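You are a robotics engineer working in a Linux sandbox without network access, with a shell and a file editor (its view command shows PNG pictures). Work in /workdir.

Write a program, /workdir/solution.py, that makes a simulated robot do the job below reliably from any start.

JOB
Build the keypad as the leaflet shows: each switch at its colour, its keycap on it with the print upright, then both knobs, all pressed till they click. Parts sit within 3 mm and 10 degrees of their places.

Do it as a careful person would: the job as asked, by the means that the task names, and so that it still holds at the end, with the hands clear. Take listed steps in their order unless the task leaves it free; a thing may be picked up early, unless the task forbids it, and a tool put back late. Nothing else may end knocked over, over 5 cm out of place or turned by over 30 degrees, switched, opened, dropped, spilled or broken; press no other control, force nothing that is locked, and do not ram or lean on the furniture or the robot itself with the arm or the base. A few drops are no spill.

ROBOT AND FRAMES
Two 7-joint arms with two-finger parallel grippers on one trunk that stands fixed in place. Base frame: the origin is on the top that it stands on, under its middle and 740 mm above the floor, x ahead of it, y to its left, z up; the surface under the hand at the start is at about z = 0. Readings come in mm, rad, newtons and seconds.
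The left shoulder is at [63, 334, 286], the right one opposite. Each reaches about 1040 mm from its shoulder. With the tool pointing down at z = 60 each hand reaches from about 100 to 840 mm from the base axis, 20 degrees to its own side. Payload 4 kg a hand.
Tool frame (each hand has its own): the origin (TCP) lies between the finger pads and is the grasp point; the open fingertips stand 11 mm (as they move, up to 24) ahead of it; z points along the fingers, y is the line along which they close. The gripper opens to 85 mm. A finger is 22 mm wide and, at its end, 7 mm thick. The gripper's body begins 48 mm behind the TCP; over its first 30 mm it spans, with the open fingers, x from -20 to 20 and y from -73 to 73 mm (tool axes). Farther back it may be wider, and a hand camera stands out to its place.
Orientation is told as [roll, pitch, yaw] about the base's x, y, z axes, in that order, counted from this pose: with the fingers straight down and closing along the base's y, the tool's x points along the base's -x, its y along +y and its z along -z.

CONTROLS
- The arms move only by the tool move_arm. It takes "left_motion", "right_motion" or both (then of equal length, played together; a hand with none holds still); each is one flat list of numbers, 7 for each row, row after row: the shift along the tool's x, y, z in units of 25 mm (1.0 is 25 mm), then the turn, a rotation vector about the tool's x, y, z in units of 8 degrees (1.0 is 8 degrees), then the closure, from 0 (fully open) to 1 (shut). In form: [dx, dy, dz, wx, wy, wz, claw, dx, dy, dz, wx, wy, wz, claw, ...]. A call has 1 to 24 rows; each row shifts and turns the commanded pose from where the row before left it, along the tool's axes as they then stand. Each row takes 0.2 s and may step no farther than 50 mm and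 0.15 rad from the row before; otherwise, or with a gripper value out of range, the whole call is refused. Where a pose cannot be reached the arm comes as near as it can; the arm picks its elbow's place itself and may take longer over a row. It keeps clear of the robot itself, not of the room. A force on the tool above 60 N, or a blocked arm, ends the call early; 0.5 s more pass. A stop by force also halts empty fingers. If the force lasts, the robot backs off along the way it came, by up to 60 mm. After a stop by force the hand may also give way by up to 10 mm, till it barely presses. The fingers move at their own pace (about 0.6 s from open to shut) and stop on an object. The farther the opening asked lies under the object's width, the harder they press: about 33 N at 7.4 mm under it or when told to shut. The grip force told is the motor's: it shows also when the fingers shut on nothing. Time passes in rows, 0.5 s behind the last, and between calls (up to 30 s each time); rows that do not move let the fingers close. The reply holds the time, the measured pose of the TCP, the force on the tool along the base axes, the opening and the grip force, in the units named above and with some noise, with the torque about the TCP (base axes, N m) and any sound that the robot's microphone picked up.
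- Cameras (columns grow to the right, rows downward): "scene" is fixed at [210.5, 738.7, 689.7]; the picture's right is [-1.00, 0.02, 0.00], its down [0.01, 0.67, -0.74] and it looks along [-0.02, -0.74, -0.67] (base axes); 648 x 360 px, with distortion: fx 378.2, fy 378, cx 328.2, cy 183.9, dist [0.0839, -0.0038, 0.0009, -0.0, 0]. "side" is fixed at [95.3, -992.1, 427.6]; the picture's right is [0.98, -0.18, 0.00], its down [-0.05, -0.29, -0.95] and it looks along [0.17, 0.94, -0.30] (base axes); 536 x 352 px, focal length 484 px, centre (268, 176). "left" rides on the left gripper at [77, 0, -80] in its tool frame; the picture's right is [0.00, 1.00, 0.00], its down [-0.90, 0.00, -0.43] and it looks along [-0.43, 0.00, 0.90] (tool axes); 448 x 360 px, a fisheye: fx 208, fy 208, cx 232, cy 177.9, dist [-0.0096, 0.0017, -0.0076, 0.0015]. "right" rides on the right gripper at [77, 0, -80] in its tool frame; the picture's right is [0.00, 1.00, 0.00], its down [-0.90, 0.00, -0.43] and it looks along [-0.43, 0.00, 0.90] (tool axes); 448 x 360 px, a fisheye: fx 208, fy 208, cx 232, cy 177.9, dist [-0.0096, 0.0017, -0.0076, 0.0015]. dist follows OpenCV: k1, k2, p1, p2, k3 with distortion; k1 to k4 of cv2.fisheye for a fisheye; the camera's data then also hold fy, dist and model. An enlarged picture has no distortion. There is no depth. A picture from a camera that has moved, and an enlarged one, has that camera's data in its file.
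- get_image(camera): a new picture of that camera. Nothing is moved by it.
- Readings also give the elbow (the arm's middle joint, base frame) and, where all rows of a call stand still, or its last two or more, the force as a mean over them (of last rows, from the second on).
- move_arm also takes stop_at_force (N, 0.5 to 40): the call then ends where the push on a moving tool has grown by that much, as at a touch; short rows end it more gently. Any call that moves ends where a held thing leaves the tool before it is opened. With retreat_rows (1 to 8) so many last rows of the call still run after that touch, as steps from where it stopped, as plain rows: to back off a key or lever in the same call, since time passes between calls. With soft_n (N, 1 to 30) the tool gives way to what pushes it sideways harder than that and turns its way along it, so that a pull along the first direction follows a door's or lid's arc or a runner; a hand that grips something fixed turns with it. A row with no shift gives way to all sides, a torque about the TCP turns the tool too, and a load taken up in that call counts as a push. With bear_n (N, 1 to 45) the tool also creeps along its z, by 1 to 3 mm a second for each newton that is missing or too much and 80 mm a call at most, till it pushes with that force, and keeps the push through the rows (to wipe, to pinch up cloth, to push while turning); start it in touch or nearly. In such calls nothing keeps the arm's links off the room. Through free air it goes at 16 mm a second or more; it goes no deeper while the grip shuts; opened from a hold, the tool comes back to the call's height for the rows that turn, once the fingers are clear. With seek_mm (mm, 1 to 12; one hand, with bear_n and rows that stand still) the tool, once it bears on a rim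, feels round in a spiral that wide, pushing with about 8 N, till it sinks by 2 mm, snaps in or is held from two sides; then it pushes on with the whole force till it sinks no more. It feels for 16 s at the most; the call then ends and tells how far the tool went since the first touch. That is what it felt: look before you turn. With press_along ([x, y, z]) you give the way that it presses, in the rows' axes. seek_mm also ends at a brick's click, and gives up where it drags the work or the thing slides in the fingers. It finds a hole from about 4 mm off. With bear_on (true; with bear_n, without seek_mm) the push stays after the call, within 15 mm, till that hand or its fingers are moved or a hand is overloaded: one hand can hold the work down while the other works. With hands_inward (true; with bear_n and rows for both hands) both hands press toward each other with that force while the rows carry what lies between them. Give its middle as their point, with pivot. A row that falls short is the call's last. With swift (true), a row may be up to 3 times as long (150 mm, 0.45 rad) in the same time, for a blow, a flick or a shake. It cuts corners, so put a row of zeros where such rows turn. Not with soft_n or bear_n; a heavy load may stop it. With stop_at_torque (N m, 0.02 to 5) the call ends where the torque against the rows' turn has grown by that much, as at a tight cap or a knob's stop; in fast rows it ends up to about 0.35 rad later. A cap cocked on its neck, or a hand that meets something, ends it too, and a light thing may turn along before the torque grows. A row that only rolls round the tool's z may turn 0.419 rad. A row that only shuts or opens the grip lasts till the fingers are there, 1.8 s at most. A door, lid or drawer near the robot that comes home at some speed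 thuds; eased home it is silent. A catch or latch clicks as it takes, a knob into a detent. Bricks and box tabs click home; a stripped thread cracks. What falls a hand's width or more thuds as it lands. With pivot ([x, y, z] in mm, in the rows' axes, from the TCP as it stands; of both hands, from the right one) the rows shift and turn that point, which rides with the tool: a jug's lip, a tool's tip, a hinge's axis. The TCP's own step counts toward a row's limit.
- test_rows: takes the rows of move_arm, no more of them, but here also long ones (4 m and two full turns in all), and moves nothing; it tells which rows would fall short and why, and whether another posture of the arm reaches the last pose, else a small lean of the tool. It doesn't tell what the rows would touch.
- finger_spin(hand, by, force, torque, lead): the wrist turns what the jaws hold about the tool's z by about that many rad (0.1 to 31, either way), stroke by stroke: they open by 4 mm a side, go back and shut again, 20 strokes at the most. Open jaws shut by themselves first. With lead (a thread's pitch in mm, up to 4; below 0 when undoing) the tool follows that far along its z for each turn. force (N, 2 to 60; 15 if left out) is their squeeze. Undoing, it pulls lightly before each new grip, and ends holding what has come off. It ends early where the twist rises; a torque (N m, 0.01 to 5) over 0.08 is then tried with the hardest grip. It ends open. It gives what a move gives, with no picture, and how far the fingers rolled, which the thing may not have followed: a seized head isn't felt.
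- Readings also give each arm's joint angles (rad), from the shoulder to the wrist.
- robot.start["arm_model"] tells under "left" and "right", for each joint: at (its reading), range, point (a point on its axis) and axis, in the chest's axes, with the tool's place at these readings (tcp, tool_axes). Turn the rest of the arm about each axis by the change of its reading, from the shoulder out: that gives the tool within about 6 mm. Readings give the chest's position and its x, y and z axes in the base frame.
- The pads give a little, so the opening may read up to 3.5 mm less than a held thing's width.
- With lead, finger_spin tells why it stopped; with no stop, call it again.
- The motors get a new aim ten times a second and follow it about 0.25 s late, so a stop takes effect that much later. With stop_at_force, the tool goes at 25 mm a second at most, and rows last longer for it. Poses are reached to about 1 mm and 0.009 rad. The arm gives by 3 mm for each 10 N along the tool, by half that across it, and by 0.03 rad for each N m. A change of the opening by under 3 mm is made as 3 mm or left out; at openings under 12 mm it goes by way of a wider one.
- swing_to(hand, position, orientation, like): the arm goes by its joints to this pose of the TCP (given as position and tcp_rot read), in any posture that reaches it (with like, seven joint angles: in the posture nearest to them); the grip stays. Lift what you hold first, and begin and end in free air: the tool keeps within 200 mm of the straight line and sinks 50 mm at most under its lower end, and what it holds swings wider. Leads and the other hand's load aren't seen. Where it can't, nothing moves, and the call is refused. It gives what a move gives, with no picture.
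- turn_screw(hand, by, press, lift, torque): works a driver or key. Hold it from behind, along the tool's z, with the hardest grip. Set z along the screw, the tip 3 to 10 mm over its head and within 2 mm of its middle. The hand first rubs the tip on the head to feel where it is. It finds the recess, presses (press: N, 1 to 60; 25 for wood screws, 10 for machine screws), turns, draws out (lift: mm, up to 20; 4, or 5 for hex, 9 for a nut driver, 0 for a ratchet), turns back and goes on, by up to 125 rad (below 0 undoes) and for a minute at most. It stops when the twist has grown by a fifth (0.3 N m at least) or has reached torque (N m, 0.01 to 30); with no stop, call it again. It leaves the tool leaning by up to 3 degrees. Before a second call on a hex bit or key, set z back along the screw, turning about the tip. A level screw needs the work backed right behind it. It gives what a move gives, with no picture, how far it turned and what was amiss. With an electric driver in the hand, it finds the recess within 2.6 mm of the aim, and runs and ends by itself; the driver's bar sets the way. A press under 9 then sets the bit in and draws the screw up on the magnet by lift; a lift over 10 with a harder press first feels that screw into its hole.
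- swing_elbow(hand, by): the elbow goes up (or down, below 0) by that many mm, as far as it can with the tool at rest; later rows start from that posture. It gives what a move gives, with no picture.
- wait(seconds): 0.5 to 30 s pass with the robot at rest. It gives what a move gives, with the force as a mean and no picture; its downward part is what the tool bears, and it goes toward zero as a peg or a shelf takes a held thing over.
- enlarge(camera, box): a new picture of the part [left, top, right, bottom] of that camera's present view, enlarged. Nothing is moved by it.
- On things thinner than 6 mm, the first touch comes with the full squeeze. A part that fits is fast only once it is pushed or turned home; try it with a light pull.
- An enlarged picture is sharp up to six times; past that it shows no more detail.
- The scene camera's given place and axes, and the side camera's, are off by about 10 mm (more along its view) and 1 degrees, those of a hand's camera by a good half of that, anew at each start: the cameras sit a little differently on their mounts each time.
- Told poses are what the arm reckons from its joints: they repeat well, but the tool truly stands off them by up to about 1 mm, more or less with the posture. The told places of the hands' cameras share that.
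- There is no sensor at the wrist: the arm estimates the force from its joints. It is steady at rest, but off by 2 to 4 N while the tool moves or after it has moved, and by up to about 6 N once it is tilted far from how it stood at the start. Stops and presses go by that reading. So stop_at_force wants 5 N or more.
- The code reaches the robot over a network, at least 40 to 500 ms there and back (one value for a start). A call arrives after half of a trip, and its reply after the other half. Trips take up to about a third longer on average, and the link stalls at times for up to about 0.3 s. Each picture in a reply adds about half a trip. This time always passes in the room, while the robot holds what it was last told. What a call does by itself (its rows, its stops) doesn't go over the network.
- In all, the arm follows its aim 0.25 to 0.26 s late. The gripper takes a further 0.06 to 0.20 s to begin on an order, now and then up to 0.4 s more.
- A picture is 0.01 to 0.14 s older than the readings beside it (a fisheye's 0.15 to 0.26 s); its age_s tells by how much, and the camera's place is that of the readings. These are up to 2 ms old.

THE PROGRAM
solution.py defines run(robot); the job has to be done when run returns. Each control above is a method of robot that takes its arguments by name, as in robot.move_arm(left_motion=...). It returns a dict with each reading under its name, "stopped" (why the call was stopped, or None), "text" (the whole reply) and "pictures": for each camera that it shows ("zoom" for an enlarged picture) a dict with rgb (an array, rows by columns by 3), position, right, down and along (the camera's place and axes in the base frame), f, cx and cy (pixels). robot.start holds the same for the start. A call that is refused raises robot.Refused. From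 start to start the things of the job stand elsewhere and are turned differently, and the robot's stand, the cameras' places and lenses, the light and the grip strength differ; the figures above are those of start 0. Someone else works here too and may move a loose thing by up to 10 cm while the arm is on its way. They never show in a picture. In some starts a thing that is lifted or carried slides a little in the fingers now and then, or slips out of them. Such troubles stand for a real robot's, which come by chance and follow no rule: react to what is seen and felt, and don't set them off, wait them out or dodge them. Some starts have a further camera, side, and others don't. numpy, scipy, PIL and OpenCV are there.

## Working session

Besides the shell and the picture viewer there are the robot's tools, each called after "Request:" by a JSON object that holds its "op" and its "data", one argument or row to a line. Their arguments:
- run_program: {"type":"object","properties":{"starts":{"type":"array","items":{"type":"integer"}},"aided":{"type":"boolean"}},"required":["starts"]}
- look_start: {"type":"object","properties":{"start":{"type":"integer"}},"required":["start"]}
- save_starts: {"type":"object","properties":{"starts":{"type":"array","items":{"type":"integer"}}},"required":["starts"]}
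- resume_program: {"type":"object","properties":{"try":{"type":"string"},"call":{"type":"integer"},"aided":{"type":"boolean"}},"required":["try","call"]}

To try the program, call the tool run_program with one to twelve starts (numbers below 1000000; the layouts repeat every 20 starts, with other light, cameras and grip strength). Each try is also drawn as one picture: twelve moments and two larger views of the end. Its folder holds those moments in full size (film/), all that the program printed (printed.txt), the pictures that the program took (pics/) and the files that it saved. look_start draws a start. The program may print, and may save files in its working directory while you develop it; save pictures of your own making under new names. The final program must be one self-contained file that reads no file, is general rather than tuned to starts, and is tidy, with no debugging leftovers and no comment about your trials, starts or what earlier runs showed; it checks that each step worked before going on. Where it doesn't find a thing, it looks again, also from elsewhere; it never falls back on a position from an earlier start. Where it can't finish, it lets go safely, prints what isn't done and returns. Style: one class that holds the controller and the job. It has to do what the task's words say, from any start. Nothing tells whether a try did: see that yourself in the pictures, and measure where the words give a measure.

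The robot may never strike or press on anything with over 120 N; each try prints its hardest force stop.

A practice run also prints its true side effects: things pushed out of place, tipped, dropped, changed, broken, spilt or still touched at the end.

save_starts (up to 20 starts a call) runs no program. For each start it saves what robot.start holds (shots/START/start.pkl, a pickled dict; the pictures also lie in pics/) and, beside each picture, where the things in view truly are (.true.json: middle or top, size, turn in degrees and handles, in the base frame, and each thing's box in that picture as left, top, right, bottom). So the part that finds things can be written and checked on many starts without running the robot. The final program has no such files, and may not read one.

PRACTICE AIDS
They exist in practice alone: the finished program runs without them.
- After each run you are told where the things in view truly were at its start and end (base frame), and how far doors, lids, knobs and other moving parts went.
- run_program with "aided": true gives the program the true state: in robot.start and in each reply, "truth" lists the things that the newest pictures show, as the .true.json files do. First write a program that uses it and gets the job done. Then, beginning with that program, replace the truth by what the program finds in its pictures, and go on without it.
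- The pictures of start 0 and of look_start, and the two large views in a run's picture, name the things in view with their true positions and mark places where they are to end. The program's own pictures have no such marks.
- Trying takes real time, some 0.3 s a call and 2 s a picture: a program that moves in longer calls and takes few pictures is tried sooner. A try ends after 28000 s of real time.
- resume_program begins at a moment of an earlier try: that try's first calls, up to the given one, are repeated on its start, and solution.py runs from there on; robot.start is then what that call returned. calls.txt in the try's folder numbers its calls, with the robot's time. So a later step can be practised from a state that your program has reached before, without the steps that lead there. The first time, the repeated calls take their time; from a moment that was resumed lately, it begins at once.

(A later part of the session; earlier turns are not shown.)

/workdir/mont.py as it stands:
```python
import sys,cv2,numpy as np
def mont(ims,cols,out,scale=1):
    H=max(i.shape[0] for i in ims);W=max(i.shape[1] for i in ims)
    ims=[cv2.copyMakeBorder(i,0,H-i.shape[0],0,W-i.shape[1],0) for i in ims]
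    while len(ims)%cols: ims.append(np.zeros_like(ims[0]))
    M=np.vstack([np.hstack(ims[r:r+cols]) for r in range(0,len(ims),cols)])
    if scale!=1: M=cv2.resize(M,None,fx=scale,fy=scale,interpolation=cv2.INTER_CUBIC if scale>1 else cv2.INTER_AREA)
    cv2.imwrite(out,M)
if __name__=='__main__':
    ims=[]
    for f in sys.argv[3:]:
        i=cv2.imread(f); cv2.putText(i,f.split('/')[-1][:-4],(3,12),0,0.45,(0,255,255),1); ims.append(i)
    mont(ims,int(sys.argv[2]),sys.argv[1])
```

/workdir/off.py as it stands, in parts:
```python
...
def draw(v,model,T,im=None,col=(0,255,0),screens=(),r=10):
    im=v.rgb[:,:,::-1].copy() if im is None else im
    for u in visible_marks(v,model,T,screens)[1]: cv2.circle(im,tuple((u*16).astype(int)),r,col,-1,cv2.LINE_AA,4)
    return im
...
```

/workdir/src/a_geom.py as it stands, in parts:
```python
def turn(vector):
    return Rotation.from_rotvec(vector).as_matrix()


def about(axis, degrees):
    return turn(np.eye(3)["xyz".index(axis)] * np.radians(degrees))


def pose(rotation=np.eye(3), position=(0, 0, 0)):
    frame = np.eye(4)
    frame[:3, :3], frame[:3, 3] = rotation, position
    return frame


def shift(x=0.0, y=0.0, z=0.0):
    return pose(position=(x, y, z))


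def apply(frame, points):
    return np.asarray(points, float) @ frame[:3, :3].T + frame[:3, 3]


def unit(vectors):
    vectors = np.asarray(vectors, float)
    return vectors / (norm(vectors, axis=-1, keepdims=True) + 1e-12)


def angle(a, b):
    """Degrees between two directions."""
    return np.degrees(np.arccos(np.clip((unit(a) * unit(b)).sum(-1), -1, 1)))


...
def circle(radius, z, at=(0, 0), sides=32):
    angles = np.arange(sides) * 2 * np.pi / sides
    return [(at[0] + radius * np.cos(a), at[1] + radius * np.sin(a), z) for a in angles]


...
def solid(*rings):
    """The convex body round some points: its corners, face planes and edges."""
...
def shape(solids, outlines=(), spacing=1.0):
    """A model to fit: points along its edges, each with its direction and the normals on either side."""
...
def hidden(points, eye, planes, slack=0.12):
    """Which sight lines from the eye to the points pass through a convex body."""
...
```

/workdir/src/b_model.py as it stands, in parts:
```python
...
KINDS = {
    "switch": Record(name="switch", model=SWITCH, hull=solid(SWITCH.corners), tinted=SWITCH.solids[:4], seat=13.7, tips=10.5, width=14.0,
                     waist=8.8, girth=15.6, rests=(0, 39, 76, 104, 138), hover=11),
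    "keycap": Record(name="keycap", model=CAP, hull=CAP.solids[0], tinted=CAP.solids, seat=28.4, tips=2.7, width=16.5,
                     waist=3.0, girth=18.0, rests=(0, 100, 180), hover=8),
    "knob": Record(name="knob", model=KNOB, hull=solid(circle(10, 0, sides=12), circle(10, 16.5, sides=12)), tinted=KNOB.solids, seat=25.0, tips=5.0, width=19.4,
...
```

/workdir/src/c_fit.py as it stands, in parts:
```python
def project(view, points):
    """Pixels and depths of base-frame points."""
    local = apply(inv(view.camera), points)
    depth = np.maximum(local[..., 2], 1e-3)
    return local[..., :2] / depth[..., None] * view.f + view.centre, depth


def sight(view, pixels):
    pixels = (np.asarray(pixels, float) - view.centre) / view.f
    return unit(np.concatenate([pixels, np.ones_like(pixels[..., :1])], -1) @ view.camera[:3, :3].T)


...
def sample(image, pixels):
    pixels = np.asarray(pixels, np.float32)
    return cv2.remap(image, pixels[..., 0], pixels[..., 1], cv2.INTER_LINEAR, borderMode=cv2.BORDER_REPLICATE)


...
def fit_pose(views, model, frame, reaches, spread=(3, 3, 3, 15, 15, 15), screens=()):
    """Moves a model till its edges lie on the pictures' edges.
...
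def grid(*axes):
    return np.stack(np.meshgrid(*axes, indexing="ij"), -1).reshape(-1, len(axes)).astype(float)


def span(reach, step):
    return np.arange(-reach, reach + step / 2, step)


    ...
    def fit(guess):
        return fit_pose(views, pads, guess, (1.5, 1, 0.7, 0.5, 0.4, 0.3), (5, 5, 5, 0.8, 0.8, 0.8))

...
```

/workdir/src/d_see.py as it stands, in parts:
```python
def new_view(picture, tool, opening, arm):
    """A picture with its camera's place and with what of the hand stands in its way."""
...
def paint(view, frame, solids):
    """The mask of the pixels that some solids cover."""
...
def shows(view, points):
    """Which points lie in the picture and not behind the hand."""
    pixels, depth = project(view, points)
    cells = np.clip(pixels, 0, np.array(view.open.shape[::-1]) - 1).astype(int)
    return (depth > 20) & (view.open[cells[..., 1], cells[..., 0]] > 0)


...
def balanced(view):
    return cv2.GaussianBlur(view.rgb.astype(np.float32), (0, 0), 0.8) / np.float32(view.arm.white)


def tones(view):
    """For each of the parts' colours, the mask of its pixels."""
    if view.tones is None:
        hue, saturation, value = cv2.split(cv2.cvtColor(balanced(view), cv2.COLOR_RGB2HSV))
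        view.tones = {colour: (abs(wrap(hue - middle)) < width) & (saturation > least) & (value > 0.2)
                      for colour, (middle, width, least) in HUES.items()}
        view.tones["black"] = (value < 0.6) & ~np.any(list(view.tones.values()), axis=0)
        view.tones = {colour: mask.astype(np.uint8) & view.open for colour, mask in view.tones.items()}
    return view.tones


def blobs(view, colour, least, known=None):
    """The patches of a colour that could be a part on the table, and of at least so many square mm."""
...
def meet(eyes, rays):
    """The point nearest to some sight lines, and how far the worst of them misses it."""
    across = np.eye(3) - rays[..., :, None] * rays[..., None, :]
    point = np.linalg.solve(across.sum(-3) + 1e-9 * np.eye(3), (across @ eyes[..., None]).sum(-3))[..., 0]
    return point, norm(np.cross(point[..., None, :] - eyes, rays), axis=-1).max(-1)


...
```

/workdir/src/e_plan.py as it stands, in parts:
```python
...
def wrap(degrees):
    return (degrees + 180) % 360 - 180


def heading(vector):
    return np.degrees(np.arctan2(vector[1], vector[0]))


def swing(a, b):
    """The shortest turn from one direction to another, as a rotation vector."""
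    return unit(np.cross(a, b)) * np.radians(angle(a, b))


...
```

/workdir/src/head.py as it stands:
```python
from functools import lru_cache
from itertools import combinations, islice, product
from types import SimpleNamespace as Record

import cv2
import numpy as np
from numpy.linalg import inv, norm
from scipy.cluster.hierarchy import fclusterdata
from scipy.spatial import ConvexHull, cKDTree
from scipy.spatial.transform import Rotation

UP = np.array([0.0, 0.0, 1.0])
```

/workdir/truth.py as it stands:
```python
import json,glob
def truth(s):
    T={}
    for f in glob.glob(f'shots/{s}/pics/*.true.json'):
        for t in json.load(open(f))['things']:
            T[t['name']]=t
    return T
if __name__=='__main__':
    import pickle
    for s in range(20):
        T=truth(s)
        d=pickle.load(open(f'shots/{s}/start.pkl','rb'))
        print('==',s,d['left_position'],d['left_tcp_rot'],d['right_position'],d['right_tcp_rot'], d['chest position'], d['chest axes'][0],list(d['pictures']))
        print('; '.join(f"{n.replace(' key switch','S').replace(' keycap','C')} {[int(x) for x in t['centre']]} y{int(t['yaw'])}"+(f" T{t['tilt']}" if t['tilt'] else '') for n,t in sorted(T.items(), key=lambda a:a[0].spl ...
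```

Request:
{"op": "run_program", "data": {
  "starts": [0,1,2,3,5,10,12,17],
  "aided": true
}}

```text
start 0: the program ran to its end; ended at 166 s after 209 calls; force stops 0; side effects: none; picture: runs/010_start0/film.png
truly, at the start (base frame, mm): keypad case middle [179.0, 17.0, 18.0], turned 132.0 degrees; red key switch middle [409.0, 281.0, 12.0], turned -5.0 degrees; red keycap middle [369.0, -166.0, 5.0], turned -146.0 degrees; orange key switch middle [200.0, 183.0, 9.0], turned -46.0 degrees; orange keycap middle [162.0, -178.0, 5.0], turned -53.0 degrees; yellow key switch middle [297.0, 121.0, 9.0], turned -67.0 degrees; yellow keycap middle [287.0, -114.0, 11.0], turned -84.0 degrees; green key switch middle [96.0, 246.0, 9.0], turned 20.0 degrees; green keycap middle [270.0, -250.0, 11.0], turned -154.0 degrees; teal key switch middle [295.0, 171.0, 9.0], turned -23.0 degrees; teal keycap middle [212.0, -118.0, 8.0], turned 46.0 degrees; blue key switch middle [408.0, 82.0, 9.0], turned 167.0 degrees; blue keycap middle [175.0, -294.0, 5.0], turned 145.0 degrees; purple key switch middle [175.0, 232.0, 9.0], turned -37.0 degrees; purple keycap middle [243.0, -202.0, 11.0], turned -2.0 degrees; pink key switch middle [383.0, 378.0, 9.0], turned 23.0 degrees
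truly, at the end (base frame, mm): keypad case middle [179.0, 17.0, 18.0], turned 132.0 degrees; red key switch middle [409.0, 281.0, 12.0], turned -5.0 degrees; red keycap middle [369.0, -166.0, 5.0], turned -146.0 degrees; orange key switch middle [200.0, 183.0, 9.0], turned -46.0 degrees; orange keycap middle [162.0, -178.0, 5.0], turned -53.0 degrees; yellow key switch middle [297.0, 121.0, 9.0], turned -67.0 degrees; yellow keycap middle [287.0, -114.0, 11.0], turned -84.0 degrees; green key switch middle [96.0, 246.0, 9.0], turned 20.0 degrees; green keycap middle [270.0, -250.0, 11.0], turned -154.0 degrees; teal key switch middle [295.0, 171.0, 9.0], turned -23.0 degrees; teal keycap middle [212.0, -118.0, 8.0], turned 46.0 degrees; blue key switch middle [408.0, 82.0, 9.0], turned 167.0 degrees; blue keycap middle [175.0, -294.0, 5.0], turned 145.0 degrees; purple key switch middle [175.0, 232.0, 9.0], turned -37.0 degrees; purple keycap middle [243.0, -202.0, 11.0], turned -2.0 degrees; pink key switch middle [383.0, 378.0, 9.0], turned 23.0 degrees

start 1: the program ran to its end; ended at 163 s after 206 calls; force stops 0; side effects: none; picture: runs/010_start1/film.png
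truly, at the start (base frame, mm): keypad case middle [133.0, 134.0, 18.0], turned -57.0 degrees; red key switch middle [425.0, 358.0, 9.0], turned -93.0 degrees; red keycap middle [360.0, -46.0, 10.0], turned 58.0 degrees; orange key switch middle [261.0, 275.0, 9.0], turned 110.0 degrees; orange keycap middle [293.0, 42.0, 11.0], turned -4.0 degrees; yellow key switch middle [261.0, 226.0, 9.0], turned -159.0 degrees; yellow keycap middle [328.0, 183.0, 5.0], turned 81.0 degrees; green key switch middle [190.0, 520.0, 9.0], turned -25.0 degrees; green keycap middle [283.0, -70.0, 10.0], turned -60.0 degrees; teal key switch middle [296.0, 302.0, 8.0], turned 34.0 degrees; teal keycap middle [293.0, 86.0, 11.0], turned -95.0 degrees; blue key switch middle [236.0, 402.0, 9.0], turned -6.0 degrees; blue keycap middle [443.0, -88.0, 5.0], turned 138.0 degrees; purple key switch middle [245.0, 477.0, 9.0], turned 142.0 degrees; purple keycap middle [194.0, -36.0, 5.0], turned -62.0 degrees; pink key switch middle [457.0, 555.0, 9.0], turned -165.0 degrees
truly, at the end (base frame, mm): keypad case middle [133.0, 134.0, 18.0], turned -57.0 degrees; red key switch middle [425.0, 358.0, 9.0], turned -93.0 degrees; red keycap middle [360.0, -46.0, 10.0], turned 58.0 degrees; orange key switch middle [261.0, 275.0, 9.0], turned 110.0 degrees; orange keycap middle [293.0, 42.0, 11.0], turned -4.0 degrees; yellow key switch middle [261.0, 226.0, 9.0], turned -159.0 degrees; yellow keycap middle [328.0, 183.0, 5.0], turned 81.0 degrees; green key switch middle [190.0, 520.0, 9.0], turned -25.0 degrees; green keycap middle [283.0, -70.0, 10.0], turned -60.0 degrees; teal key switch middle [296.0, 302.0, 8.0], turned 34.0 degrees; teal keycap middle [293.0, 86.0, 11.0], turned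 -95.0 degrees; blue key switch middle [236.0, 402.0, 9.0], turned -6.0 degrees; blue keycap middle [443.0, -88.0, 5.0], turned 138.0 degrees; purple key switch middle [245.0, 477.0, 9.0], turned 142.0 degrees; purple keycap middle [194.0, -36.0, 5.0], turned -62.0 degrees; pink key switch middle [457.0, 555.0, 9.0], turned -165.0 degrees

start 2: the program ran to its end; ended at 181 s after 231 calls; force stops 0; side effects: none; picture: runs/010_start2/film.png
truly, at the start (base frame, mm): keypad case middle [216.0, 222.0, 18.0], turned -71.0 degrees; red key switch middle [237.0, 430.0, 18.0], turned -103.0 degrees; red keycap middle [249.0, 7.0, 11.0], turned 60.0 degrees; orange key switch middle [136.0, 409.0, 9.0], turned 86.0 degrees; orange keycap middle [47.0, 117.0, 5.0], turned -92.0 degrees; yellow key switch middle [237.0, 354.0, 18.0], turned -90.0 degrees; yellow keycap middle [318.0, 223.0, 5.0], turned 73.0 degrees; green key switch middle [64.0, 410.0, 9.0], turned 162.0 degrees; green keycap middle [164.0, -113.0, 5.0], turned 165.0 degrees; teal key switch middle [113.0, 251.0, 9.0], turned 95.0 degrees; teal keycap middle [32.0, 161.0, 5.0], turned 30.0 degrees; blue key switch middle [292.0, 389.0, 8.0], turned -154.0 degrees; blue keycap middle [286.0, -61.0, 5.0], turned 111.0 degrees; purple key switch middle [150.0, 540.0, 9.0], turned 103.0 degrees; purple keycap middle [112.0, 4.0, 5.0], turned -113.0 degrees; pink key switch middle [300.0, 441.0, 9.0], turned 153.0 degrees
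truly, at the end (base frame, mm): keypad case middle [216.0, 222.0, 18.0], turned -71.0 degrees; red key switch middle [237.0, 430.0, 18.0], turned -103.0 degrees; red keycap middle [249.0, 7.0, 11.0], turned 60.0 degrees; orange key switch middle [136.0, 409.0, 9.0], turned 86.0 degrees; orange keycap middle [47.0, 117.0, 5.0], turned -92.0 degrees; yellow key switch middle [237.0, 354.0, 18.0], turned -90.0 degrees; yellow keycap middle [318.0, 223.0, 5.0], turned 73.0 degrees; green key switch middle [64.0, 410.0, 9.0], turned 162.0 degrees; green keycap middle [164.0, -113.0, 5.0], turned 165.0 degrees; teal key switch middle [113.0, 251.0, 9.0], turned 95.0 degrees; teal keycap middle [32.0, 161.0, 5.0], turned 30.0 degrees; blue key switch middle [292.0, 389.0, 8.0], turned -154.0 degrees; blue keycap middle [286.0, -61.0, 5.0], turned 111.0 degrees; purple key switch middle [150.0, 540.0, 9.0], turned 103.0 degrees; purple keycap middle [112.0, 4.0, 5.0], turned -113.0 degrees; pink key switch middle [300.0, 441.0, 9.0], turned 153.0 degrees

start 3: the program ran to its end; ended at 159 s after 228 calls; force stops 0; side effects: none; picture: runs/010_start3/film.png
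truly, at the start (base frame, mm): keypad case middle [236.0, 84.0, 18.0], turned 143.0 degrees; red key switch middle [351.0, 334.0, 14.0], turned -44.0 degrees; red keycap middle [479.0, -85.0, 5.0], turned -86.0 degrees; orange key switch middle [170.0, 194.0, 9.0], turned 84.0 degrees; orange keycap middle [113.0, -71.0, 5.0], turned -177.0 degrees; yellow key switch middle [435.0, 211.0, 8.0], turned 158.0 degrees; yellow keycap middle [341.0, -36.0, 9.0], turned -103.0 degrees; green key switch middle [231.0, 337.0, 9.0], turned -29.0 degrees; green keycap middle [220.0, -238.0, 5.0], turned -140.0 degrees; teal key switch middle [256.0, 251.0, 9.0], turned -123.0 degrees; teal keycap middle [293.0, -64.0, 11.0], turned -95.0 degrees; blue key switch middle [352.0, 260.0, 13.0], turned 85.0 degrees; blue keycap middle [365.0, -258.0, 5.0], turned -130.0 degrees; purple key switch middle [157.0, 293.0, 9.0], turned 77.0 degrees; purple keycap middle [293.0, -152.0, 11.0], turned -2.0 degrees; pink key switch middle [393.0, 387.0, 9.0], turned -107.0 degrees
truly, at the end (base frame, mm): keypad case middle [236.0, 84.0, 18.0], turned 143.0 degrees; red key switch middle [351.0, 334.0, 14.0], turned -44.0 degrees; red keycap middle [479.0, -85.0, 5.0], turned -86.0 degrees; orange key switch middle [170.0, 194.0, 9.0], turned 84.0 degrees; orange keycap middle [113.0, -71.0, 5.0], turned -177.0 degrees; yellow key switch middle [435.0, 211.0, 8.0], turned 158.0 degrees; yellow keycap middle [341.0, -36.0, 9.0], turned -103.0 degrees; green key switch middle [231.0, 337.0, 9.0], turned -29.0 degrees; green keycap middle [220.0, -238.0, 5.0], turned -140.0 degrees; teal key switch middle [256.0, 251.0, 9.0], turned -123.0 degrees; teal keycap middle [293.0, -64.0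, 11.0], turned -95.0 degrees; blue key switch middle [352.0, 260.0, 13.0], turned 85.0 degrees; blue keycap middle [365.0, -258.0, 5.0], turned -130.0 degrees; purple key switch middle [157.0, 293.0, 9.0], turned 77.0 degrees; purple keycap middle [293.0, -152.0, 11.0], turned -2.0 degrees; pink key switch middle [393.0, 387.0, 9.0], turned -107.0 degrees

start 5: the program ran to its end; ended at 147 s after 209 calls; force stops 0; side effects: none; picture: runs/010_start5/film.png
truly, at the start (base frame, mm): keypad case middle [482.0, -4.0, 18.0], turned 6.0 degrees; red key switch middle [266.0, 53.0, 18.0], turned 8.0 degrees; red keycap middle [753.0, 42.0, 11.0], turned -2.0 degrees; orange key switch middle [271.0, -102.0, 9.0], turned 128.0 degrees; orange keycap middle [550.0, -163.0, 5.0], turned 63.0 degrees; yellow key switch middle [353.0, 65.0, 18.0], turned 8.0 degrees; yellow keycap middle [595.0, -46.0, 5.0], turned -127.0 degrees; green key switch middle [100.0, 25.0, 9.0], turned -158.0 degrees; green keycap middle [789.0, -34.0, 8.0], turned -123.0 degrees; teal key switch middle [407.0, -117.0, 9.0], turned -103.0 degrees; teal keycap middle [482.0, -150.0, 5.0], turned -93.0 degrees; blue key switch middle [317.0, 41.0, 12.0], turned -161.0 degrees; blue keycap middle [797.0, 38.0, 11.0], turned -1.0 degrees; purple key switch middle [381.0, -165.0, 9.0], turned 40.0 degrees; purple keycap middle [612.0, -182.0, 5.0], turned -112.0 degrees; pink key switch middle [206.0, 62.0, 13.0], turned 156.0 degrees
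truly, at the end (base frame, mm): keypad case middle [482.0, -4.0, 18.0], turned 6.0 degrees; red key switch middle [266.0, 53.0, 18.0], turned 8.0 degrees; red keycap middle [753.0, 42.0, 11.0], turned -2.0 degrees; orange key switch middle [271.0, -102.0, 9.0], turned 128.0 degrees; orange keycap middle [550.0, -163.0, 5.0], turned 63.0 degrees; yellow key switch middle [353.0, 65.0, 18.0], turned 8.0 degrees; yellow keycap middle [595.0, -46.0, 5.0], turned -127.0 degrees; green key switch middle [100.0, 25.0, 9.0], turned -158.0 degrees; green keycap middle [789.0, -34.0, 8.0], turned -123.0 degrees; teal key switch middle [407.0, -117.0, 9.0], turned -103.0 degrees; teal keycap middle [482.0, -150.0, 5.0], turned -93.0 degrees; blue key switch middle [317.0, 41.0, 12.0], turned -161.0 degrees; blue keycap middle [797.0, 38.0, 11.0], turned -1.0 degrees; purple key switch middle [381.0, -165.0, 9.0], turned 40.0 degrees; purple keycap middle [612.0, -182.0, 5.0], turned -112.0 degrees; pink key switch middle [206.0, 62.0, 13.0], turned 156.0 degrees

start 10: the program ran to its end; ended at 209 s after 229 calls; force stops 0; side effects: none; picture: runs/010_start10/film.png
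truly, at the start (base frame, mm): keypad case middle [130.0, 92.0, 18.0], turned -172.0 degrees; red key switch middle [394.0, 251.0, 9.0], turned -80.0 degrees; red keycap middle [287.0, -102.0, 11.0], turned -87.0 degrees; orange key switch middle [186.0, 283.0, 8.0], turned 79.0 degrees; orange keycap middle [97.0, -25.0, 5.0], turned -96.0 degrees; yellow key switch middle [281.0, 138.0, 9.0], turned -124.0 degrees; yellow keycap middle [286.0, 98.0, 5.0], turned -95.0 degrees; green key switch middle [189.0, 431.0, 9.0], turned 55.0 degrees; green keycap middle [175.0, -107.0, 5.0], turned 2.0 degrees; teal key switch middle [244.0, 204.0, 9.0], turned 108.0 degrees; teal keycap middle [289.0, 42.0, 5.0], turned -38.0 degrees; blue key switch middle [367.0, 337.0, 9.0], turned 105.0 degrees; blue keycap middle [282.0, -162.0, 11.0], turned 156.0 degrees; purple key switch middle [243.0, 342.0, 18.0], turned -90.0 degrees; purple keycap middle [243.0, -102.0, 11.0], turned -2.0 degrees; pink key switch middle [392.0, 428.0, 9.0], turned 170.0 degrees
truly, at the end (base frame, mm): keypad case middle [130.0, 92.0, 18.0], turned -172.0 degrees; red key switch middle [394.0, 251.0, 9.0], turned -80.0 degrees; red keycap middle [287.0, -102.0, 11.0], turned -87.0 degrees; orange key switch middle [186.0, 283.0, 8.0], turned 79.0 degrees; orange keycap middle [97.0, -25.0, 5.0], turned -96.0 degrees; yellow key switch middle [281.0, 138.0, 9.0], turned -124.0 degrees; yellow keycap middle [286.0, 98.0, 5.0], turned -95.0 degrees; green key switch middle [189.0, 431.0, 9.0], turned 55.0 degrees; green keycap middle [175.0, -107.0, 5.0], turned 2.0 degrees; teal key switch middle [244.0, 204.0, 9.0], turned 108.0 degrees; teal keycap middle [289.0, 42.0, 5.0], turned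 -38.0 degrees; blue key switch middle [367.0, 337.0, 9.0], turned 105.0 degrees; blue keycap middle [282.0, -162.0, 11.0], turned 156.0 degrees; purple key switch middle [243.0, 342.0, 18.0], turned -90.0 degrees; purple keycap middle [243.0, -102.0, 11.0], turned -2.0 degrees; pink key switch middle [392.0, 428.0, 9.0], turned 170.0 degrees

start 12: the program ran to its end; ended at 139 s after 224 calls; force stops 0; side effects: none; picture: runs/010_start12/film.png
truly, at the start (base frame, mm): keypad case middle [150.0, 112.0, 18.0], turned 174.0 degrees; red key switch middle [287.0, 342.0, 18.0], turned -90.0 degrees; red keycap middle [314.0, -126.0, 11.0], turned -72.0 degrees; orange key switch middle [189.0, 309.0, 9.0], turned -5.0 degrees; orange keycap middle [277.0, 44.0, 5.0], turned 108.0 degrees; yellow key switch middle [311.0, 174.0, 9.0], turned -40.0 degrees; yellow keycap middle [307.0, -32.0, 11.0], turned -147.0 degrees; green key switch middle [187.0, 394.0, 8.0], turned -62.0 degrees; green keycap middle [90.0, -53.0, 5.0], turned -153.0 degrees; teal key switch middle [193.0, 205.0, 9.0], turned -27.0 degrees; teal keycap middle [94.0, -13.0, 5.0], turned 131.0 degrees; blue key switch middle [320.0, 267.0, 8.0], turned 79.0 degrees; blue keycap middle [329.0, -196.0, 9.0], turned 13.0 degrees; purple key switch middle [266.0, 324.0, 12.0], turned 163.0 degrees; purple keycap middle [150.0, -49.0, 5.0], turned -123.0 degrees; pink key switch middle [397.0, 339.0, 9.0], turned -147.0 degrees
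truly, at the end (base frame, mm): keypad case middle [150.0, 112.0, 18.0], turned 174.0 degrees; red key switch middle [287.0, 342.0, 18.0], turned -90.0 degrees; red keycap middle [314.0, -126.0, 11.0], turned -72.0 degrees; orange key switch middle [189.0, 309.0, 9.0], turned -5.0 degrees; orange keycap middle [277.0, 44.0, 5.0], turned 108.0 degrees; yellow key switch middle [311.0, 174.0, 9.0], turned -40.0 degrees; yellow keycap middle [307.0, -32.0, 11.0], turned -147.0 degrees; green key switch middle [187.0, 394.0, 8.0], turned -62.0 degrees; green keycap middle [90.0, -53.0, 5.0], turned -153.0 degrees; teal key switch middle [193.0, 205.0, 9.0], turned -27.0 degrees; teal keycap middle [94.0, -13.0, 5.0], turned 131.0 degrees; blue key switch middle [320.0, 267.0, 8.0], turned 79.0 degrees; blue keycap middle [329.0, -196.0, 9.0], turned 13.0 degrees; purple key switch middle [266.0, 324.0, 12.0], turned 163.0 degrees; purple keycap middle [150.0, -49.0, 5.0], turned -123.0 degrees; pink key switch middle [397.0, 339.0, 9.0], turned -147.0 degrees

start 17: the program ran to its end; ended at 221 s after 222 calls; force stops 0; side effects: none; picture: runs/010_start17/film.png
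truly, at the start (base frame, mm): keypad case middle [270.0, 108.0, 18.0], turned -76.0 degrees; red key switch middle [372.0, 319.0, 18.0], turned -94.0 degrees; red keycap middle [384.0, -127.0, 8.0], turned -88.0 degrees; orange key switch middle [123.0, 288.0, 9.0], turned -37.0 degrees; orange keycap middle [134.0, -4.0, 5.0], turned -130.0 degrees; yellow key switch middle [367.0, 232.0, 18.0], turned -94.0 degrees; yellow keycap middle [355.0, -41.0, 11.0], turned -82.0 degrees; green key switch middle [274.0, 379.0, 9.0], turned -8.0 degrees; green keycap middle [255.0, -144.0, 5.0], turned 29.0 degrees; teal key switch middle [162.0, 231.0, 9.0], turned -104.0 degrees; teal keycap middle [161.0, 59.0, 5.0], turned 54.0 degrees; blue key switch middle [370.0, 275.0, 18.0], turned -94.0 degrees; blue keycap middle [360.0, -173.0, 11.0], turned -84.0 degrees; purple key switch middle [290.0, 367.0, 8.0], turned -114.0 degrees; purple keycap middle [314.0, -130.0, 11.0], turned 0.0 degrees; pink key switch middle [437.0, 413.0, 9.0], turned -3.0 degrees
truly, at the end (base frame, mm): keypad case middle [270.0, 108.0, 18.0], turned -76.0 degrees; red key switch middle [372.0, 319.0, 18.0], turned -94.0 degrees; red keycap middle [384.0, -127.0, 8.0], turned -88.0 degrees; orange key switch middle [123.0, 288.0, 9.0], turned -37.0 degrees; orange keycap middle [134.0, -4.0, 5.0], turned -130.0 degrees; yellow key switch middle [367.0, 232.0, 18.0], turned -94.0 degrees; yellow keycap middle [355.0, -41.0, 11.0], turned -82.0 degrees; green key switch middle [274.0, 379.0, 9.0], turned -8.0 degrees; green keycap middle [255.0, -144.0, 5.0], turned 29.0 degrees; teal key switch middle [162.0, 231.0, 9.0], turned -104.0 degrees; teal keycap middle [161.0, 59.0,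 5.0], turned 54.0 degrees; blue key switch middle [370.0, 275.0, 18.0], turned -94.0 degrees; blue keycap middle [360.0, -173.0, 11.0], turned -84.0 degrees; purple key switch middle [290.0, 367.0, 8.0], turned -114.0 degrees; purple keycap middle [314.0, -130.0, 11.0], turned 0.0 degrees; pink key switch middle [437.0, 413.0, 9.0], turned -3.0 degrees
```

```bash
cd /workdir && for s in 0 1 2 3 5 10 12 17; do echo == $s; grep -v "True" runs/010_start$s/log.txt | cut -c1-210 | head -8; grep -c True runs/010_start$s/log.txt; done; cat >> off.py <<'P'
def mkview(p):
    a=Record(side=p['side'],mount=p['mount'],white=p['white']); v=new_view(p,p['tool'],p['opening'],a); v.truth=p.get('truth'); return v
def near(s):
    d=pickle.load(open(f'/workdir/runs/010_start{s}/near.pkl','rb'))
    for e in d: e['views']=[mkview(p) for p in e['views']]; e['s']=s
    return d
NS=(0,1,2,3,5,10,12,17)
def true_of(e):
    T=[t for t in truth(e['s']).values() if t['name'].startswith(e['colour']) and norm(np.array(t['centre'])-e['place'])<20]
    return T[0] if T else None
P
cat > t2.py <<'P'
from off import *
ims=[]
for s in NS:
    for e in near(s):
        t=true_of(e)
        if t and (t['tilt'] or t['centre'][2] in(13,)):
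            im=np.hstack([cv2.resize(v.rgb[64:384,64:384,::-1],(200,200),interpolation=cv2.INTER_AREA) for v in e['views']]); cv2.putText(im,f"{s} {t['name']} T{t['tilt']} z{t['centre'][2]}",(3,12),0,.45,(0,255,255)); ims.append(im)
mont(ims,4,'v/m.png')
P
python t2.py
```

```text
== 0
19
== 1
black [41. 37. 12.] 0.25 left False 0.0
black [41. 37. 12.] 0.25 right False 3.1
19
== 2
green [ 67. 410.  12.] 1.0 right False 2.3
test_rows left hand would fall short: row 4 (row 4: the arm would meet the robot's body; short by 31.0 mm and 0.07 rad; no clear posture reaches the last pose from here; it does with the tool turned by [0.0, -0
test_rows left hand would fall short: row 4 (row 4: the arm would meet the robot's body; short by 56.0 mm and 0.122 rad; no clear posture reaches the last pose from here; it does with the tool turned by [0.0, -
test_rows left hand would fall short: row 4, 5 (row 4: the arm would meet the robot's body; short by 20.0 mm and 0.052 rad; no clear posture reaches the last pose from here; it does with the tool turned by [0.0
test_rows right hand would fall short: row 5, 6 (row 5: the arm would meet the robot's body; short by 9.0 mm and 0.017 rad; another posture of the arm reaches the last pose)
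20
== 3
22
== 5
test_rows left hand would fall short: row 6 (row 6: the arm would meet the robot's body; short by 9.0 mm and 0.017 rad; no clear posture reaches the last pose from here; it does with the tool turned by [-0.07, 
test_rows left hand would fall short: row 6 (row 6: the arm would meet the robot's body; short by 13.0 mm and 0.017 rad; no clear posture reaches the last pose from here; it does with the tool turned by [-0.07,
test_rows left hand would fall short: row 7 (row 7: the arm would meet the robot's body; short by 30.0 mm and 0.0 rad; no clear posture reaches the last pose from here; it does with the tool turned by [-0.07, 0
19
== 10
test_rows right hand would fall short: row 4 (row 4: the arm would meet the robot's body; short by 9.0 mm and 0.017 rad; no clear posture reaches the last pose from here; it does with the tool turned by [-0.122
test_rows right hand would fall short: row 4 (row 4: the arm would meet the robot's body; short by 10.0 mm and 0.017 rad; no clear posture reaches the last pose from here; it does with the tool turned by [-0.12
test_rows right hand would fall short: row 5 (row 5: the arm would meet the robot's body; short by 32.0 mm and 0.0 rad; no clear posture reaches the last pose from here; it does with the tool turned by [-0.122,
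21
== 12
22
== 17
21
```

View /workdir/v/m.png

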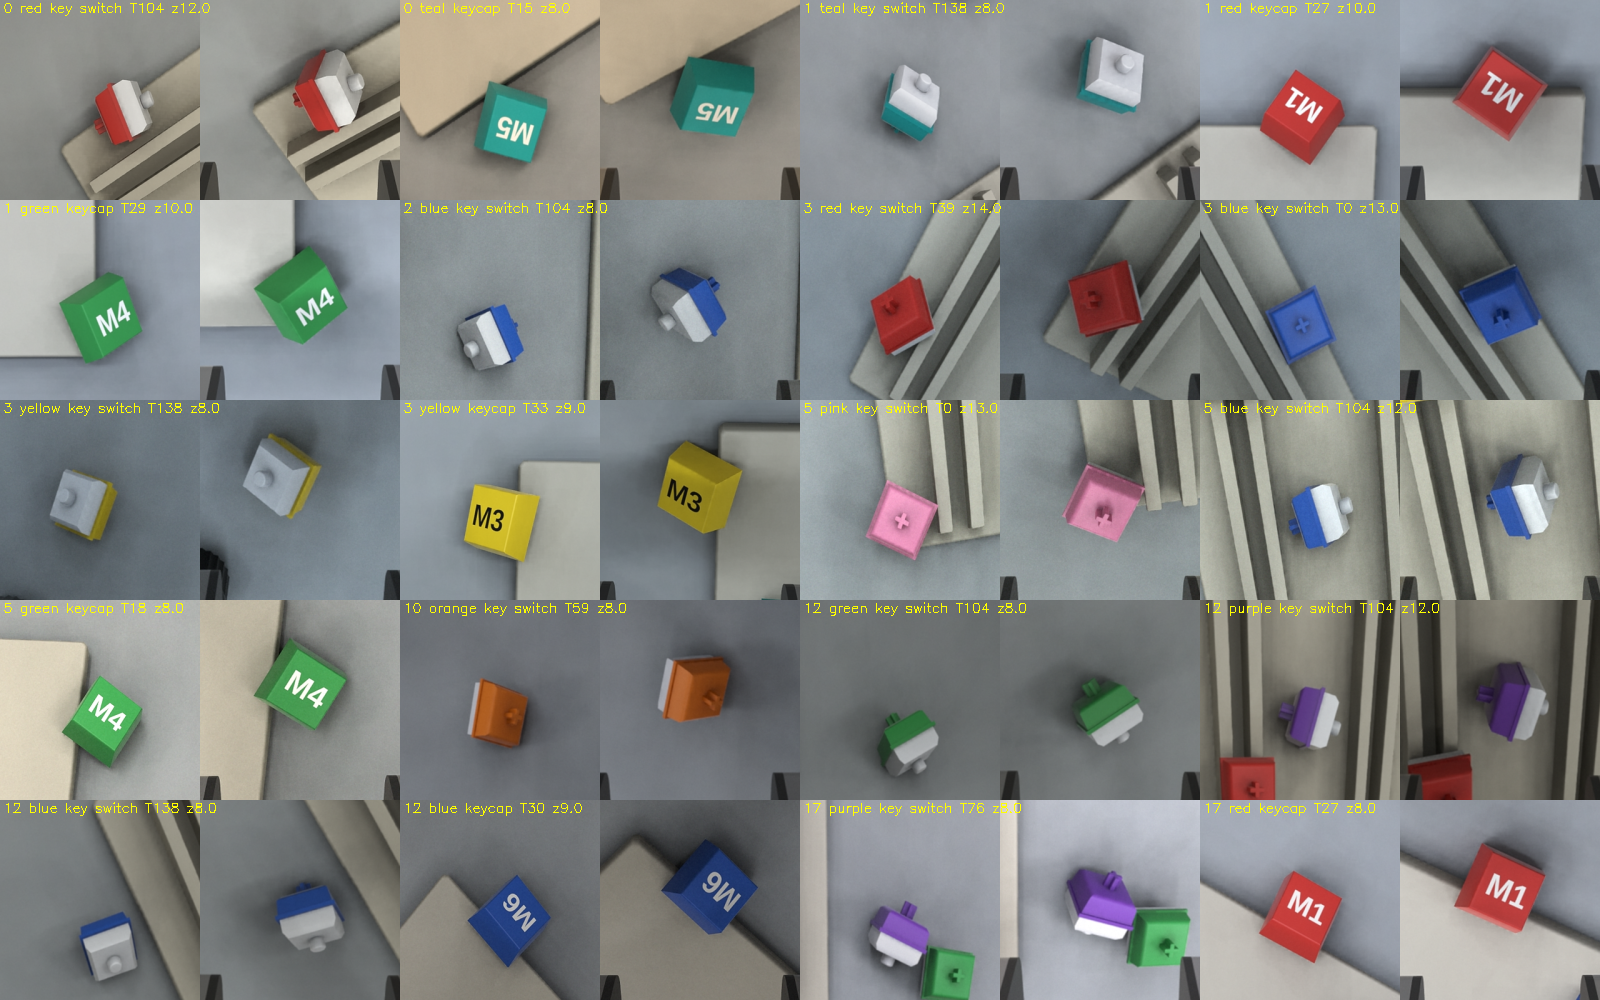

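```bash
cd /workdir && cat > t2.py <<'P'
from off import *
ims=[]
for s in NS:
    for e in near(s):
        t=true_of(e)
        if not t and e['colour']!='pink':
            v=e['views'][1]; a=v.rgb[:,:,::-1]; val=balanced(v).max(2); b=a.copy(); b[val<.6]=(0,160,0); b[val<.45]=(0,200,255); b[val<.3]=(0,0,255); b[v.open==0]=0
            im=np.hstack([cv2.resize(x[54:394,54:394],(110,110),interpolation=cv2.INTER_AREA) for x in (a,b)]); cv2.putText(im,f"{s} {e['colour']} {e['belief']:.2f} {e['place'][:2].round()}",(3,10),0,.36,(0,255,255)); ims.append(im)
mont(ims,7,'v/m.png')
P
python t2.py
```

```text
(no output)
```

View /workdir/v/m.png

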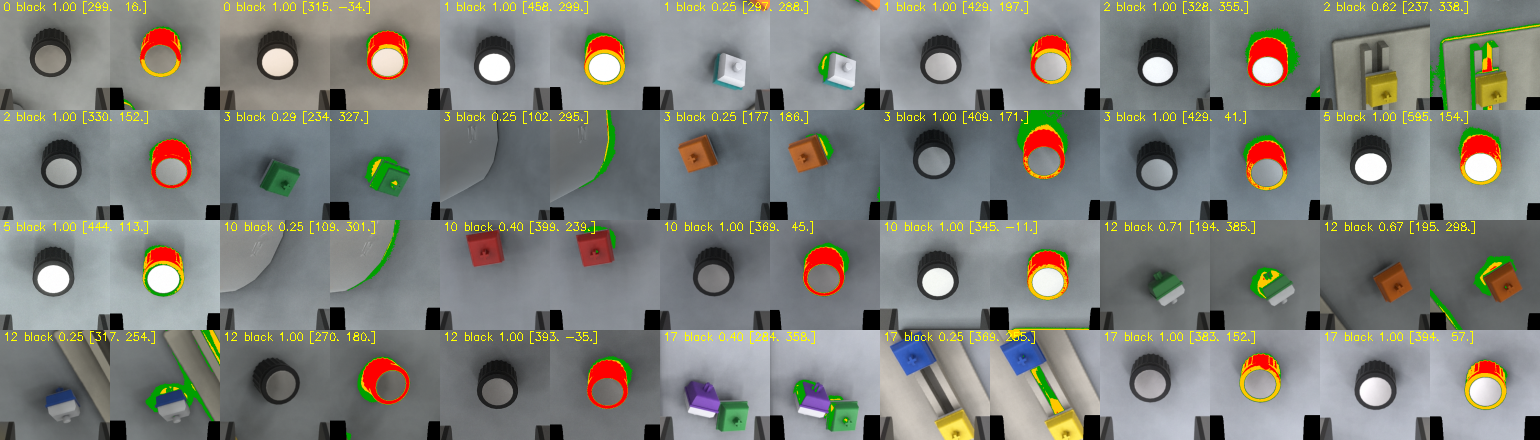

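```bash
cd /workdir && cat > src/f_parts.py <<'P'
def kinds_of(colour):
    return [KINDS["knob"]] if colour == "black" else [KINDS["switch"], KINDS["keycap"]]


@lru_cache(maxsize=None)
def attitudes(name):
    """Orientations that cover all the ways in which a kind of part can lie."""
    found = []
    for tilt in range(0, 181, 9):
        for bearing in np.linspace(0, 360, max(1, round(40 * np.sin(np.radians(tilt)))), endpoint=False):
            found += [about("z", bearing) @ about("y", tilt) @ about("z", spin)
                      for spin in range(0, 1 if name == "knob" else 90, 9)]
    return np.array(found)


@lru_cache(maxsize=None)
def tinted_points(name):
    """Points on the coloured body of a part; and, for many directions, which of them show from there."""
    kind = KINDS[name]
    points = np.unique(np.vstack([shape(kind.tinted[:1], spacing=4).marks[:, 0].round(1),
                                  solid(*[body.corners for body in kind.tinted]).corners]), axis=0)
    directions = np.unique(attitudes(name)[:, :, 2].round(4), axis=0)
    showing = np.ones((len(directions), len(points)), bool)
    for (row, direction), body in product(enumerate(directions), kind.model.solids[len(kind.tinted):]):
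        showing[row] &= ~hidden(points, direction * 170, body.planes)
    return points, cKDTree(directions), showing


def rough_poses(kind, seen, place, count):
    """The poses of a part whose coloured outline is most like some blobs, which are sighted at one place."""
    points, directions, showing = tinted_points(kind.name)
    rotations = attitudes(kind.name)
    across, spare = [], []
    for blob in seen:
        eye, way = blob.view.eye, unit(place - blob.view.eye)
        rays = sight(blob.view, blob.hull)
        rim = eye + rays * (norm(place - eye) / (rays @ way))[:, None] - place
        across.append(np.array(circle(1, 0, sides=20)) @ turn(swing(UP, way)).T)
        reach = np.float32(across[-1] @ rotations) @ np.float32(points.T)
        reach -= np.float32(99) * ~showing[directions.query(-way @ rotations)[1], None]
        spare.append((rim @ across[-1].T).max(0) - reach.max(2))
    across, spare = np.vstack(across), np.hstack(spare)
    shifts = spare @ np.linalg.pinv(across).T
    misfit = np.sqrt(0.1 + (spare - shifts @ across.T) ** 2).mean(1)
    found = []
    for _ in range(count):
        best = misfit.argmin()
        found.append(pose(rotations[best], place + shifts[best]))
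        alike = rotations[:, :, 2] @ rotations[best, :, 2] > np.cos(np.radians(20))
        if kind.name != "knob":
            alike &= abs(rotations[best, :, 0] @ rotations[:, :, :2]).max(1) > np.cos(np.radians(24))
        misfit[alike] = np.inf
    return found


def filled(mask):
    outlines = cv2.findContours(mask, cv2.RETR_EXTERNAL, cv2.CHAIN_APPROX_SIMPLE)[0]
    return cv2.drawContours(np.zeros_like(mask), outlines, -1, 1, -1)


def overlap(view, colour, kind, frame):
    """How well the pixels of a colour match the coloured body of a part at a pose, from 0 to 1."""
    expected = paint(view, frame, kind.tinted)
    if apply(inv(frame), view.eye)[2] < kind.waist:
        expected &= 1 - paint(view, frame, kind.model.solids[len(kind.tinted):])
    around = paint(view, frame @ shift(z=kind.waist) @ np.diag([1.3, 1.3, 1.3, 1]) @ shift(z=-kind.waist), [kind.hull])
    expected, found = filled(expected & view.open), filled(cv2.medianBlur(tones(view)[colour], 3) & around)
    return (expected & found).sum() / max((expected | found).sum(), 1)


def fit_part(views, colour, kind, guess, spread=(3, 3, 3, 12, 12, 12), screens=()):
    """A part's pose near a guess, and how well it explains the pictures, from 0 to 1."""
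    frame, share = fit_pose(views, kind.model, guess, (2, 1.3, 0.8, 0.5, 0.4, 0.3), spread, screens)
    return frame, np.sqrt(share * np.mean([overlap(view, colour, kind, frame) for view in views]))


def identify(colour, seen):
    """What part two blobs from different sides show: its kind and pose, and how sure that is."""
    place, _ = meet(np.array([blob.view.eye for blob in seen]), np.array([blob.ray for blob in seen]))
    views = [blob.view for blob in seen]
    fits = [(kind, *fit_part(views, colour, kind, guess))
            for kind in kinds_of(colour) for guess in rough_poses(kind, seen, place, 5)]
    kind, frame, _ = max(fits, key=lambda fit: fit[2])
    return kind, *fit_part(views, colour, kind, frame)


def print_upright(views, frame):
    """A keycap's pose, turned so that its print reads along x; and how clearly the print's M shows that."""
    face = grid(-span(6.6, 0.2), span(6.6, 0.2), [9.3])[:, [1, 0, 2]].reshape(67, 67, 3)
    letter = np.zeros((41, 45), np.float32)
    cv2.polylines(letter, [np.array([(9, 35), (9, 5), (22, 33), (35, 5), (35, 35)])], False, 1, 6)
    letter = cv2.GaussianBlur(letter, (0, 0), 1.5)
    score = np.zeros(4)
    for view in views:
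        if angle(view.eye - frame[:3, 3], frame[:3, 2]) < 65 and shows(view, apply(frame, face)).all():
            top = sample(view.light, project(view, apply(frame, face))[0])
            ink = cv2.copyMakeBorder(norm(top - np.median(top, axis=(0, 1)), axis=2), *[6] * 4, cv2.BORDER_CONSTANT)
            score += [cv2.matchTemplate(np.rot90(ink, k)[15:64, 4:55].copy(), letter, cv2.TM_CCOEFF_NORMED).max()
                      for k in range(4)]
    ranked = np.sort(score)
    return frame @ pose(about("z", -90 * score.argmax())), ranked[3] - ranked[2]
P
sed -i 's/(value < 0.6)/(value < 0.53)/' src/d_see.py
cat > t2.py <<'P'
from off import *
ims=[]; bad=0
for s in NS:
    for e in near(s):
        t=true_of(e); t0=time.time(); c=e['colour']
        seen=[min(blobs(v,c,20),key=lambda b:norm(b.place-e['place']),default=None) for v in e['views']]
        if None in seen: print(s,c,e['place'].round(),'no blob',t and t['name']); continue
        kind,F,q=identify(c,seen); m=''
        if kind.name=='keycap': F,m=print_upright(e['views'],F); m=round(m,2)
        tilt=angle(F[:3,2],UP); cen=apply(F,[0,0,kind.model.corners[:,2].max()/2]); yaw=heading(F[:3,0]); low=apply(F,kind.model.corners)[:,2].min()
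        flag=q<.75
        if t:
            err=cen-t['centre']; dy=wrap(yaw-t['yaw']); dy=(dy+45)%90-45 if kind.name=='switch' else dy
            wrong=(kind.name not in t['name']) or abs(tilt-t['tilt'])>3 or norm(err)>2.5 or (abs(dy)>3 and t['tilt']<35)
            flag|=wrong or (m!='' and m<.3)
        elif kind.name=='knob': flag|=tilt>3
        if flag: print(s,c,kind.name,'q%.2f'%q,m,'tilt %.1f low %.1f'%(tilt,low),t and (t['name'],t['tilt'],err.round(1),round(dy,1),wrong),round(time.time()-t0,1))
        if flag:
            im=np.hstack([cv2.resize(draw(v,kind.model,F)[64:384,64:384],(200,200),interpolation=cv2.INTER_AREA) for v in e['views']]); cv2.putText(im,f"{s} {c} {kind.name} {q:.2f}",(3,12),0,.45,(0,255,255)); ims.append(im)
mont(ims[:28],4,'v/m.png')
P
python t2.py | cut -c1-140 | head -80
```

```text
0 black knob q0.90  tilt 179.3 low 0.1 None 0.2
0 pink keycap q0.65 0.17 tilt 56.8 low -2.3 None 0.5
1 black knob q0.09  tilt 142.3 low 63.9 None 0.2
1 teal keycap q0.67 0.3 tilt 63.0 low -0.6 ('teal keycap', 0, array([ 0.3, -0.7, -1.3]), np.float64(3.3), np.True_) 0.6
1 purple keycap q0.69 0.0 tilt 126.8 low -6.4 ('purple keycap', 0, array([-1.1, -0.5, -1.3]), np.float64(-5.7), np.True_) 0.5
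2 black knob q0.23  tilt 73.4 low 8.8 None 0.2
2 purple keycap q0.71 0.1 tilt 60.1 low -5.7 ('purple keycap', 0, array([ 1.2, -0. , -0.3]), np.float64(-86.8), np.True_) 0.6
2 green keycap q0.77 0.32 tilt 11.4 low -1.9 ('green keycap', 0, array([-0.3, -0.1, -0.5]), np.float64(-179.3), np.True_) 0.5
3 black [234. 327.  12.] no blob None
3 black [102. 295.  12.] no blob None
3 teal switch q0.85  tilt 7.2 low -0.8 ('teal key switch', 0, array([-0.3, -1. , -0.4]), np.float64(-0.3), np.True_) 0.5
3 yellow switch q0.72  tilt 132.0 low 0.3 ('yellow key switch', 138, array([ 0.1, -1. ,  0.5]), np.float64(0.9), np.True_) 0.5
3 black [177. 186.  12.] no blob None
3 black knob q0.86  tilt 178.4 low -1.7 None 0.2
3 teal keycap q0.69 0.0 tilt 114.7 low 2.8 ('teal keycap', 0, array([0.2, 0.4, 0.6]), np.float64(91.1), np.True_) 0.5
3 orange keycap q0.73 0.0 tilt 113.9 low -3.2 ('orange keycap', 0, array([-0.1,  0.6,  0.7]), np.float64(176.3), np.True_) 0.5
3 purple keycap q0.68 0.14 tilt 55.7 low -2.4 ('purple keycap', 0, array([ 0.3,  0.5, -3.2]), np.float64(-1.2), np.True_) 0.5
5 blue keycap q0.79 0.02 tilt 15.2 low 2.3 ('blue keycap', 0, array([ 1.1, -0.3, -1.7]), np.float64(179.0), np.True_) 0.4
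5 green [102.  25.  12.] no blob green key switch
5 yellow keycap q0.73 0.0 tilt 156.4 low -8.4 ('yellow keycap', 0, array([-1.6,  0.3, -5.9]), np.float64(0.4), np.True_) 0.4
10 black [109. 301.  12.] no blob None
10 black [399. 239.  12.] no blob None
10 yellow switch q0.82  tilt 6.6 low -0.1 ('yellow key switch', 0, array([0. , 0.2, 0.3]), np.float64(0.4), np.True_) 0.4
10 yellow keycap q0.72 0.1 tilt 15.5 low -1.1 ('yellow keycap', 0, array([-0.2,  0.8,  0.7]), np.float64(-178.7), np.True_) 0.4
10 orange [102. -24.  12.] no blob orange keycap
10 purple keycap q0.70 0.0 tilt 119.9 low 1.2 ('purple keycap', 0, array([0.1, 0.2, 0. ]), np.float64(-167.2), np.True_) 0.5
10 green keycap q0.75 0.31 tilt 6.2 low -3.3 ('green keycap', 0, array([-1.3, -0.2, -2.7]), np.float64(-0.3), np.True_) 0.4
10 blue switch q0.71  tilt 7.0 low -5.9 ('blue keycap', 0, array([-0.2, -0.5, -7.5]), np.float64(-0.4), True) 0.4
12 green switch q0.72  tilt 103.7 low -1.4 ('green key switch', 104, array([-0.8,  0.9, -1.5]), np.float64(1.4), np.False_) 0.5
12 black knob q0.16  tilt 166.9 low -15.4 None 0.2
12 black knob q0.03  tilt 96.4 low -48.9 None 0.2
12 blue switch q0.68  tilt 137.6 low 0.1 ('blue key switch', 138, array([0.9, 0.8, 0.5]), np.float64(-3.9), False) 0.4
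12 black [317. 254.  12.] no blob None
12 orange keycap q0.69 0.25 tilt 39.3 low -5.6 ('orange keycap', 0, array([ 0. ,  0.1, -1.2]), np.float64(-179.9), np.True_) 0.5
17 black [284. 358.  12.] no blob None
17 black knob q0.14  tilt 147.9 low 24.5 None 0.2
17 black knob q0.86  tilt 179.1 low -1.0 None 0.2
17 blue keycap q0.71 0.03 tilt 56.5 low -0.3 ('blue keycap', 0, array([ 1.4,  0.9, -1.1]), np.float64(-88.1), np.True_) 0.5
```

```bash
cd /workdir && cat > t3.py <<'P'
from off import *
ims=[]
for s,c,xy in ((5,'green',(102,25)),(10,'orange',(102,-24)),(1,'teal',(293,86)),(1,'purple',(194,-36)),(3,'orange',(113,-71)),(10,'blue',(282,-162)),(2,'green',(64,410)),(5,'yellow',(595,-46))):
    for e in near(s):
        if e['colour']==c and norm(e['place'][:2]-xy)<15:
            row=[]
            for v in e['views']:
                im=v.rgb[:,:,::-1].copy(); im[v.open==0]//=2
                for b in blobs(v,c,20): cv2.polylines(im,[np.int32(b.hull)],1,(0,255,0))
                row.append(cv2.resize(im,(240,240),interpolation=cv2.INTER_AREA))
            ims.append(np.hstack(row)); print(s,c,angle(*[v.eye-e['place'] for v in e['views']]).round(),[angle(v.eye-e['place'],UP).round() for v in e['views']])
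mont(ims,3,'v/m.png')
P
python t3.py
```

```text
5 green 29.0 [np.float64(0.0), np.float64(28.0)]
10 orange 26.0 [np.float64(1.0), np.float64(25.0)]
1 teal 28.0 [np.float64(3.0), np.float64(26.0)]
1 purple 27.0 [np.float64(1.0), np.float64(26.0)]
3 orange 32.0 [np.float64(2.0), np.float64(30.0)]
10 blue 26.0 [np.float64(2.0), np.float64(25.0)]
2 green 29.0 [np.float64(39.0), np.float64(36.0)]
5 yellow 29.0 [np.float64(1.0), np.float64(28.0)]
```

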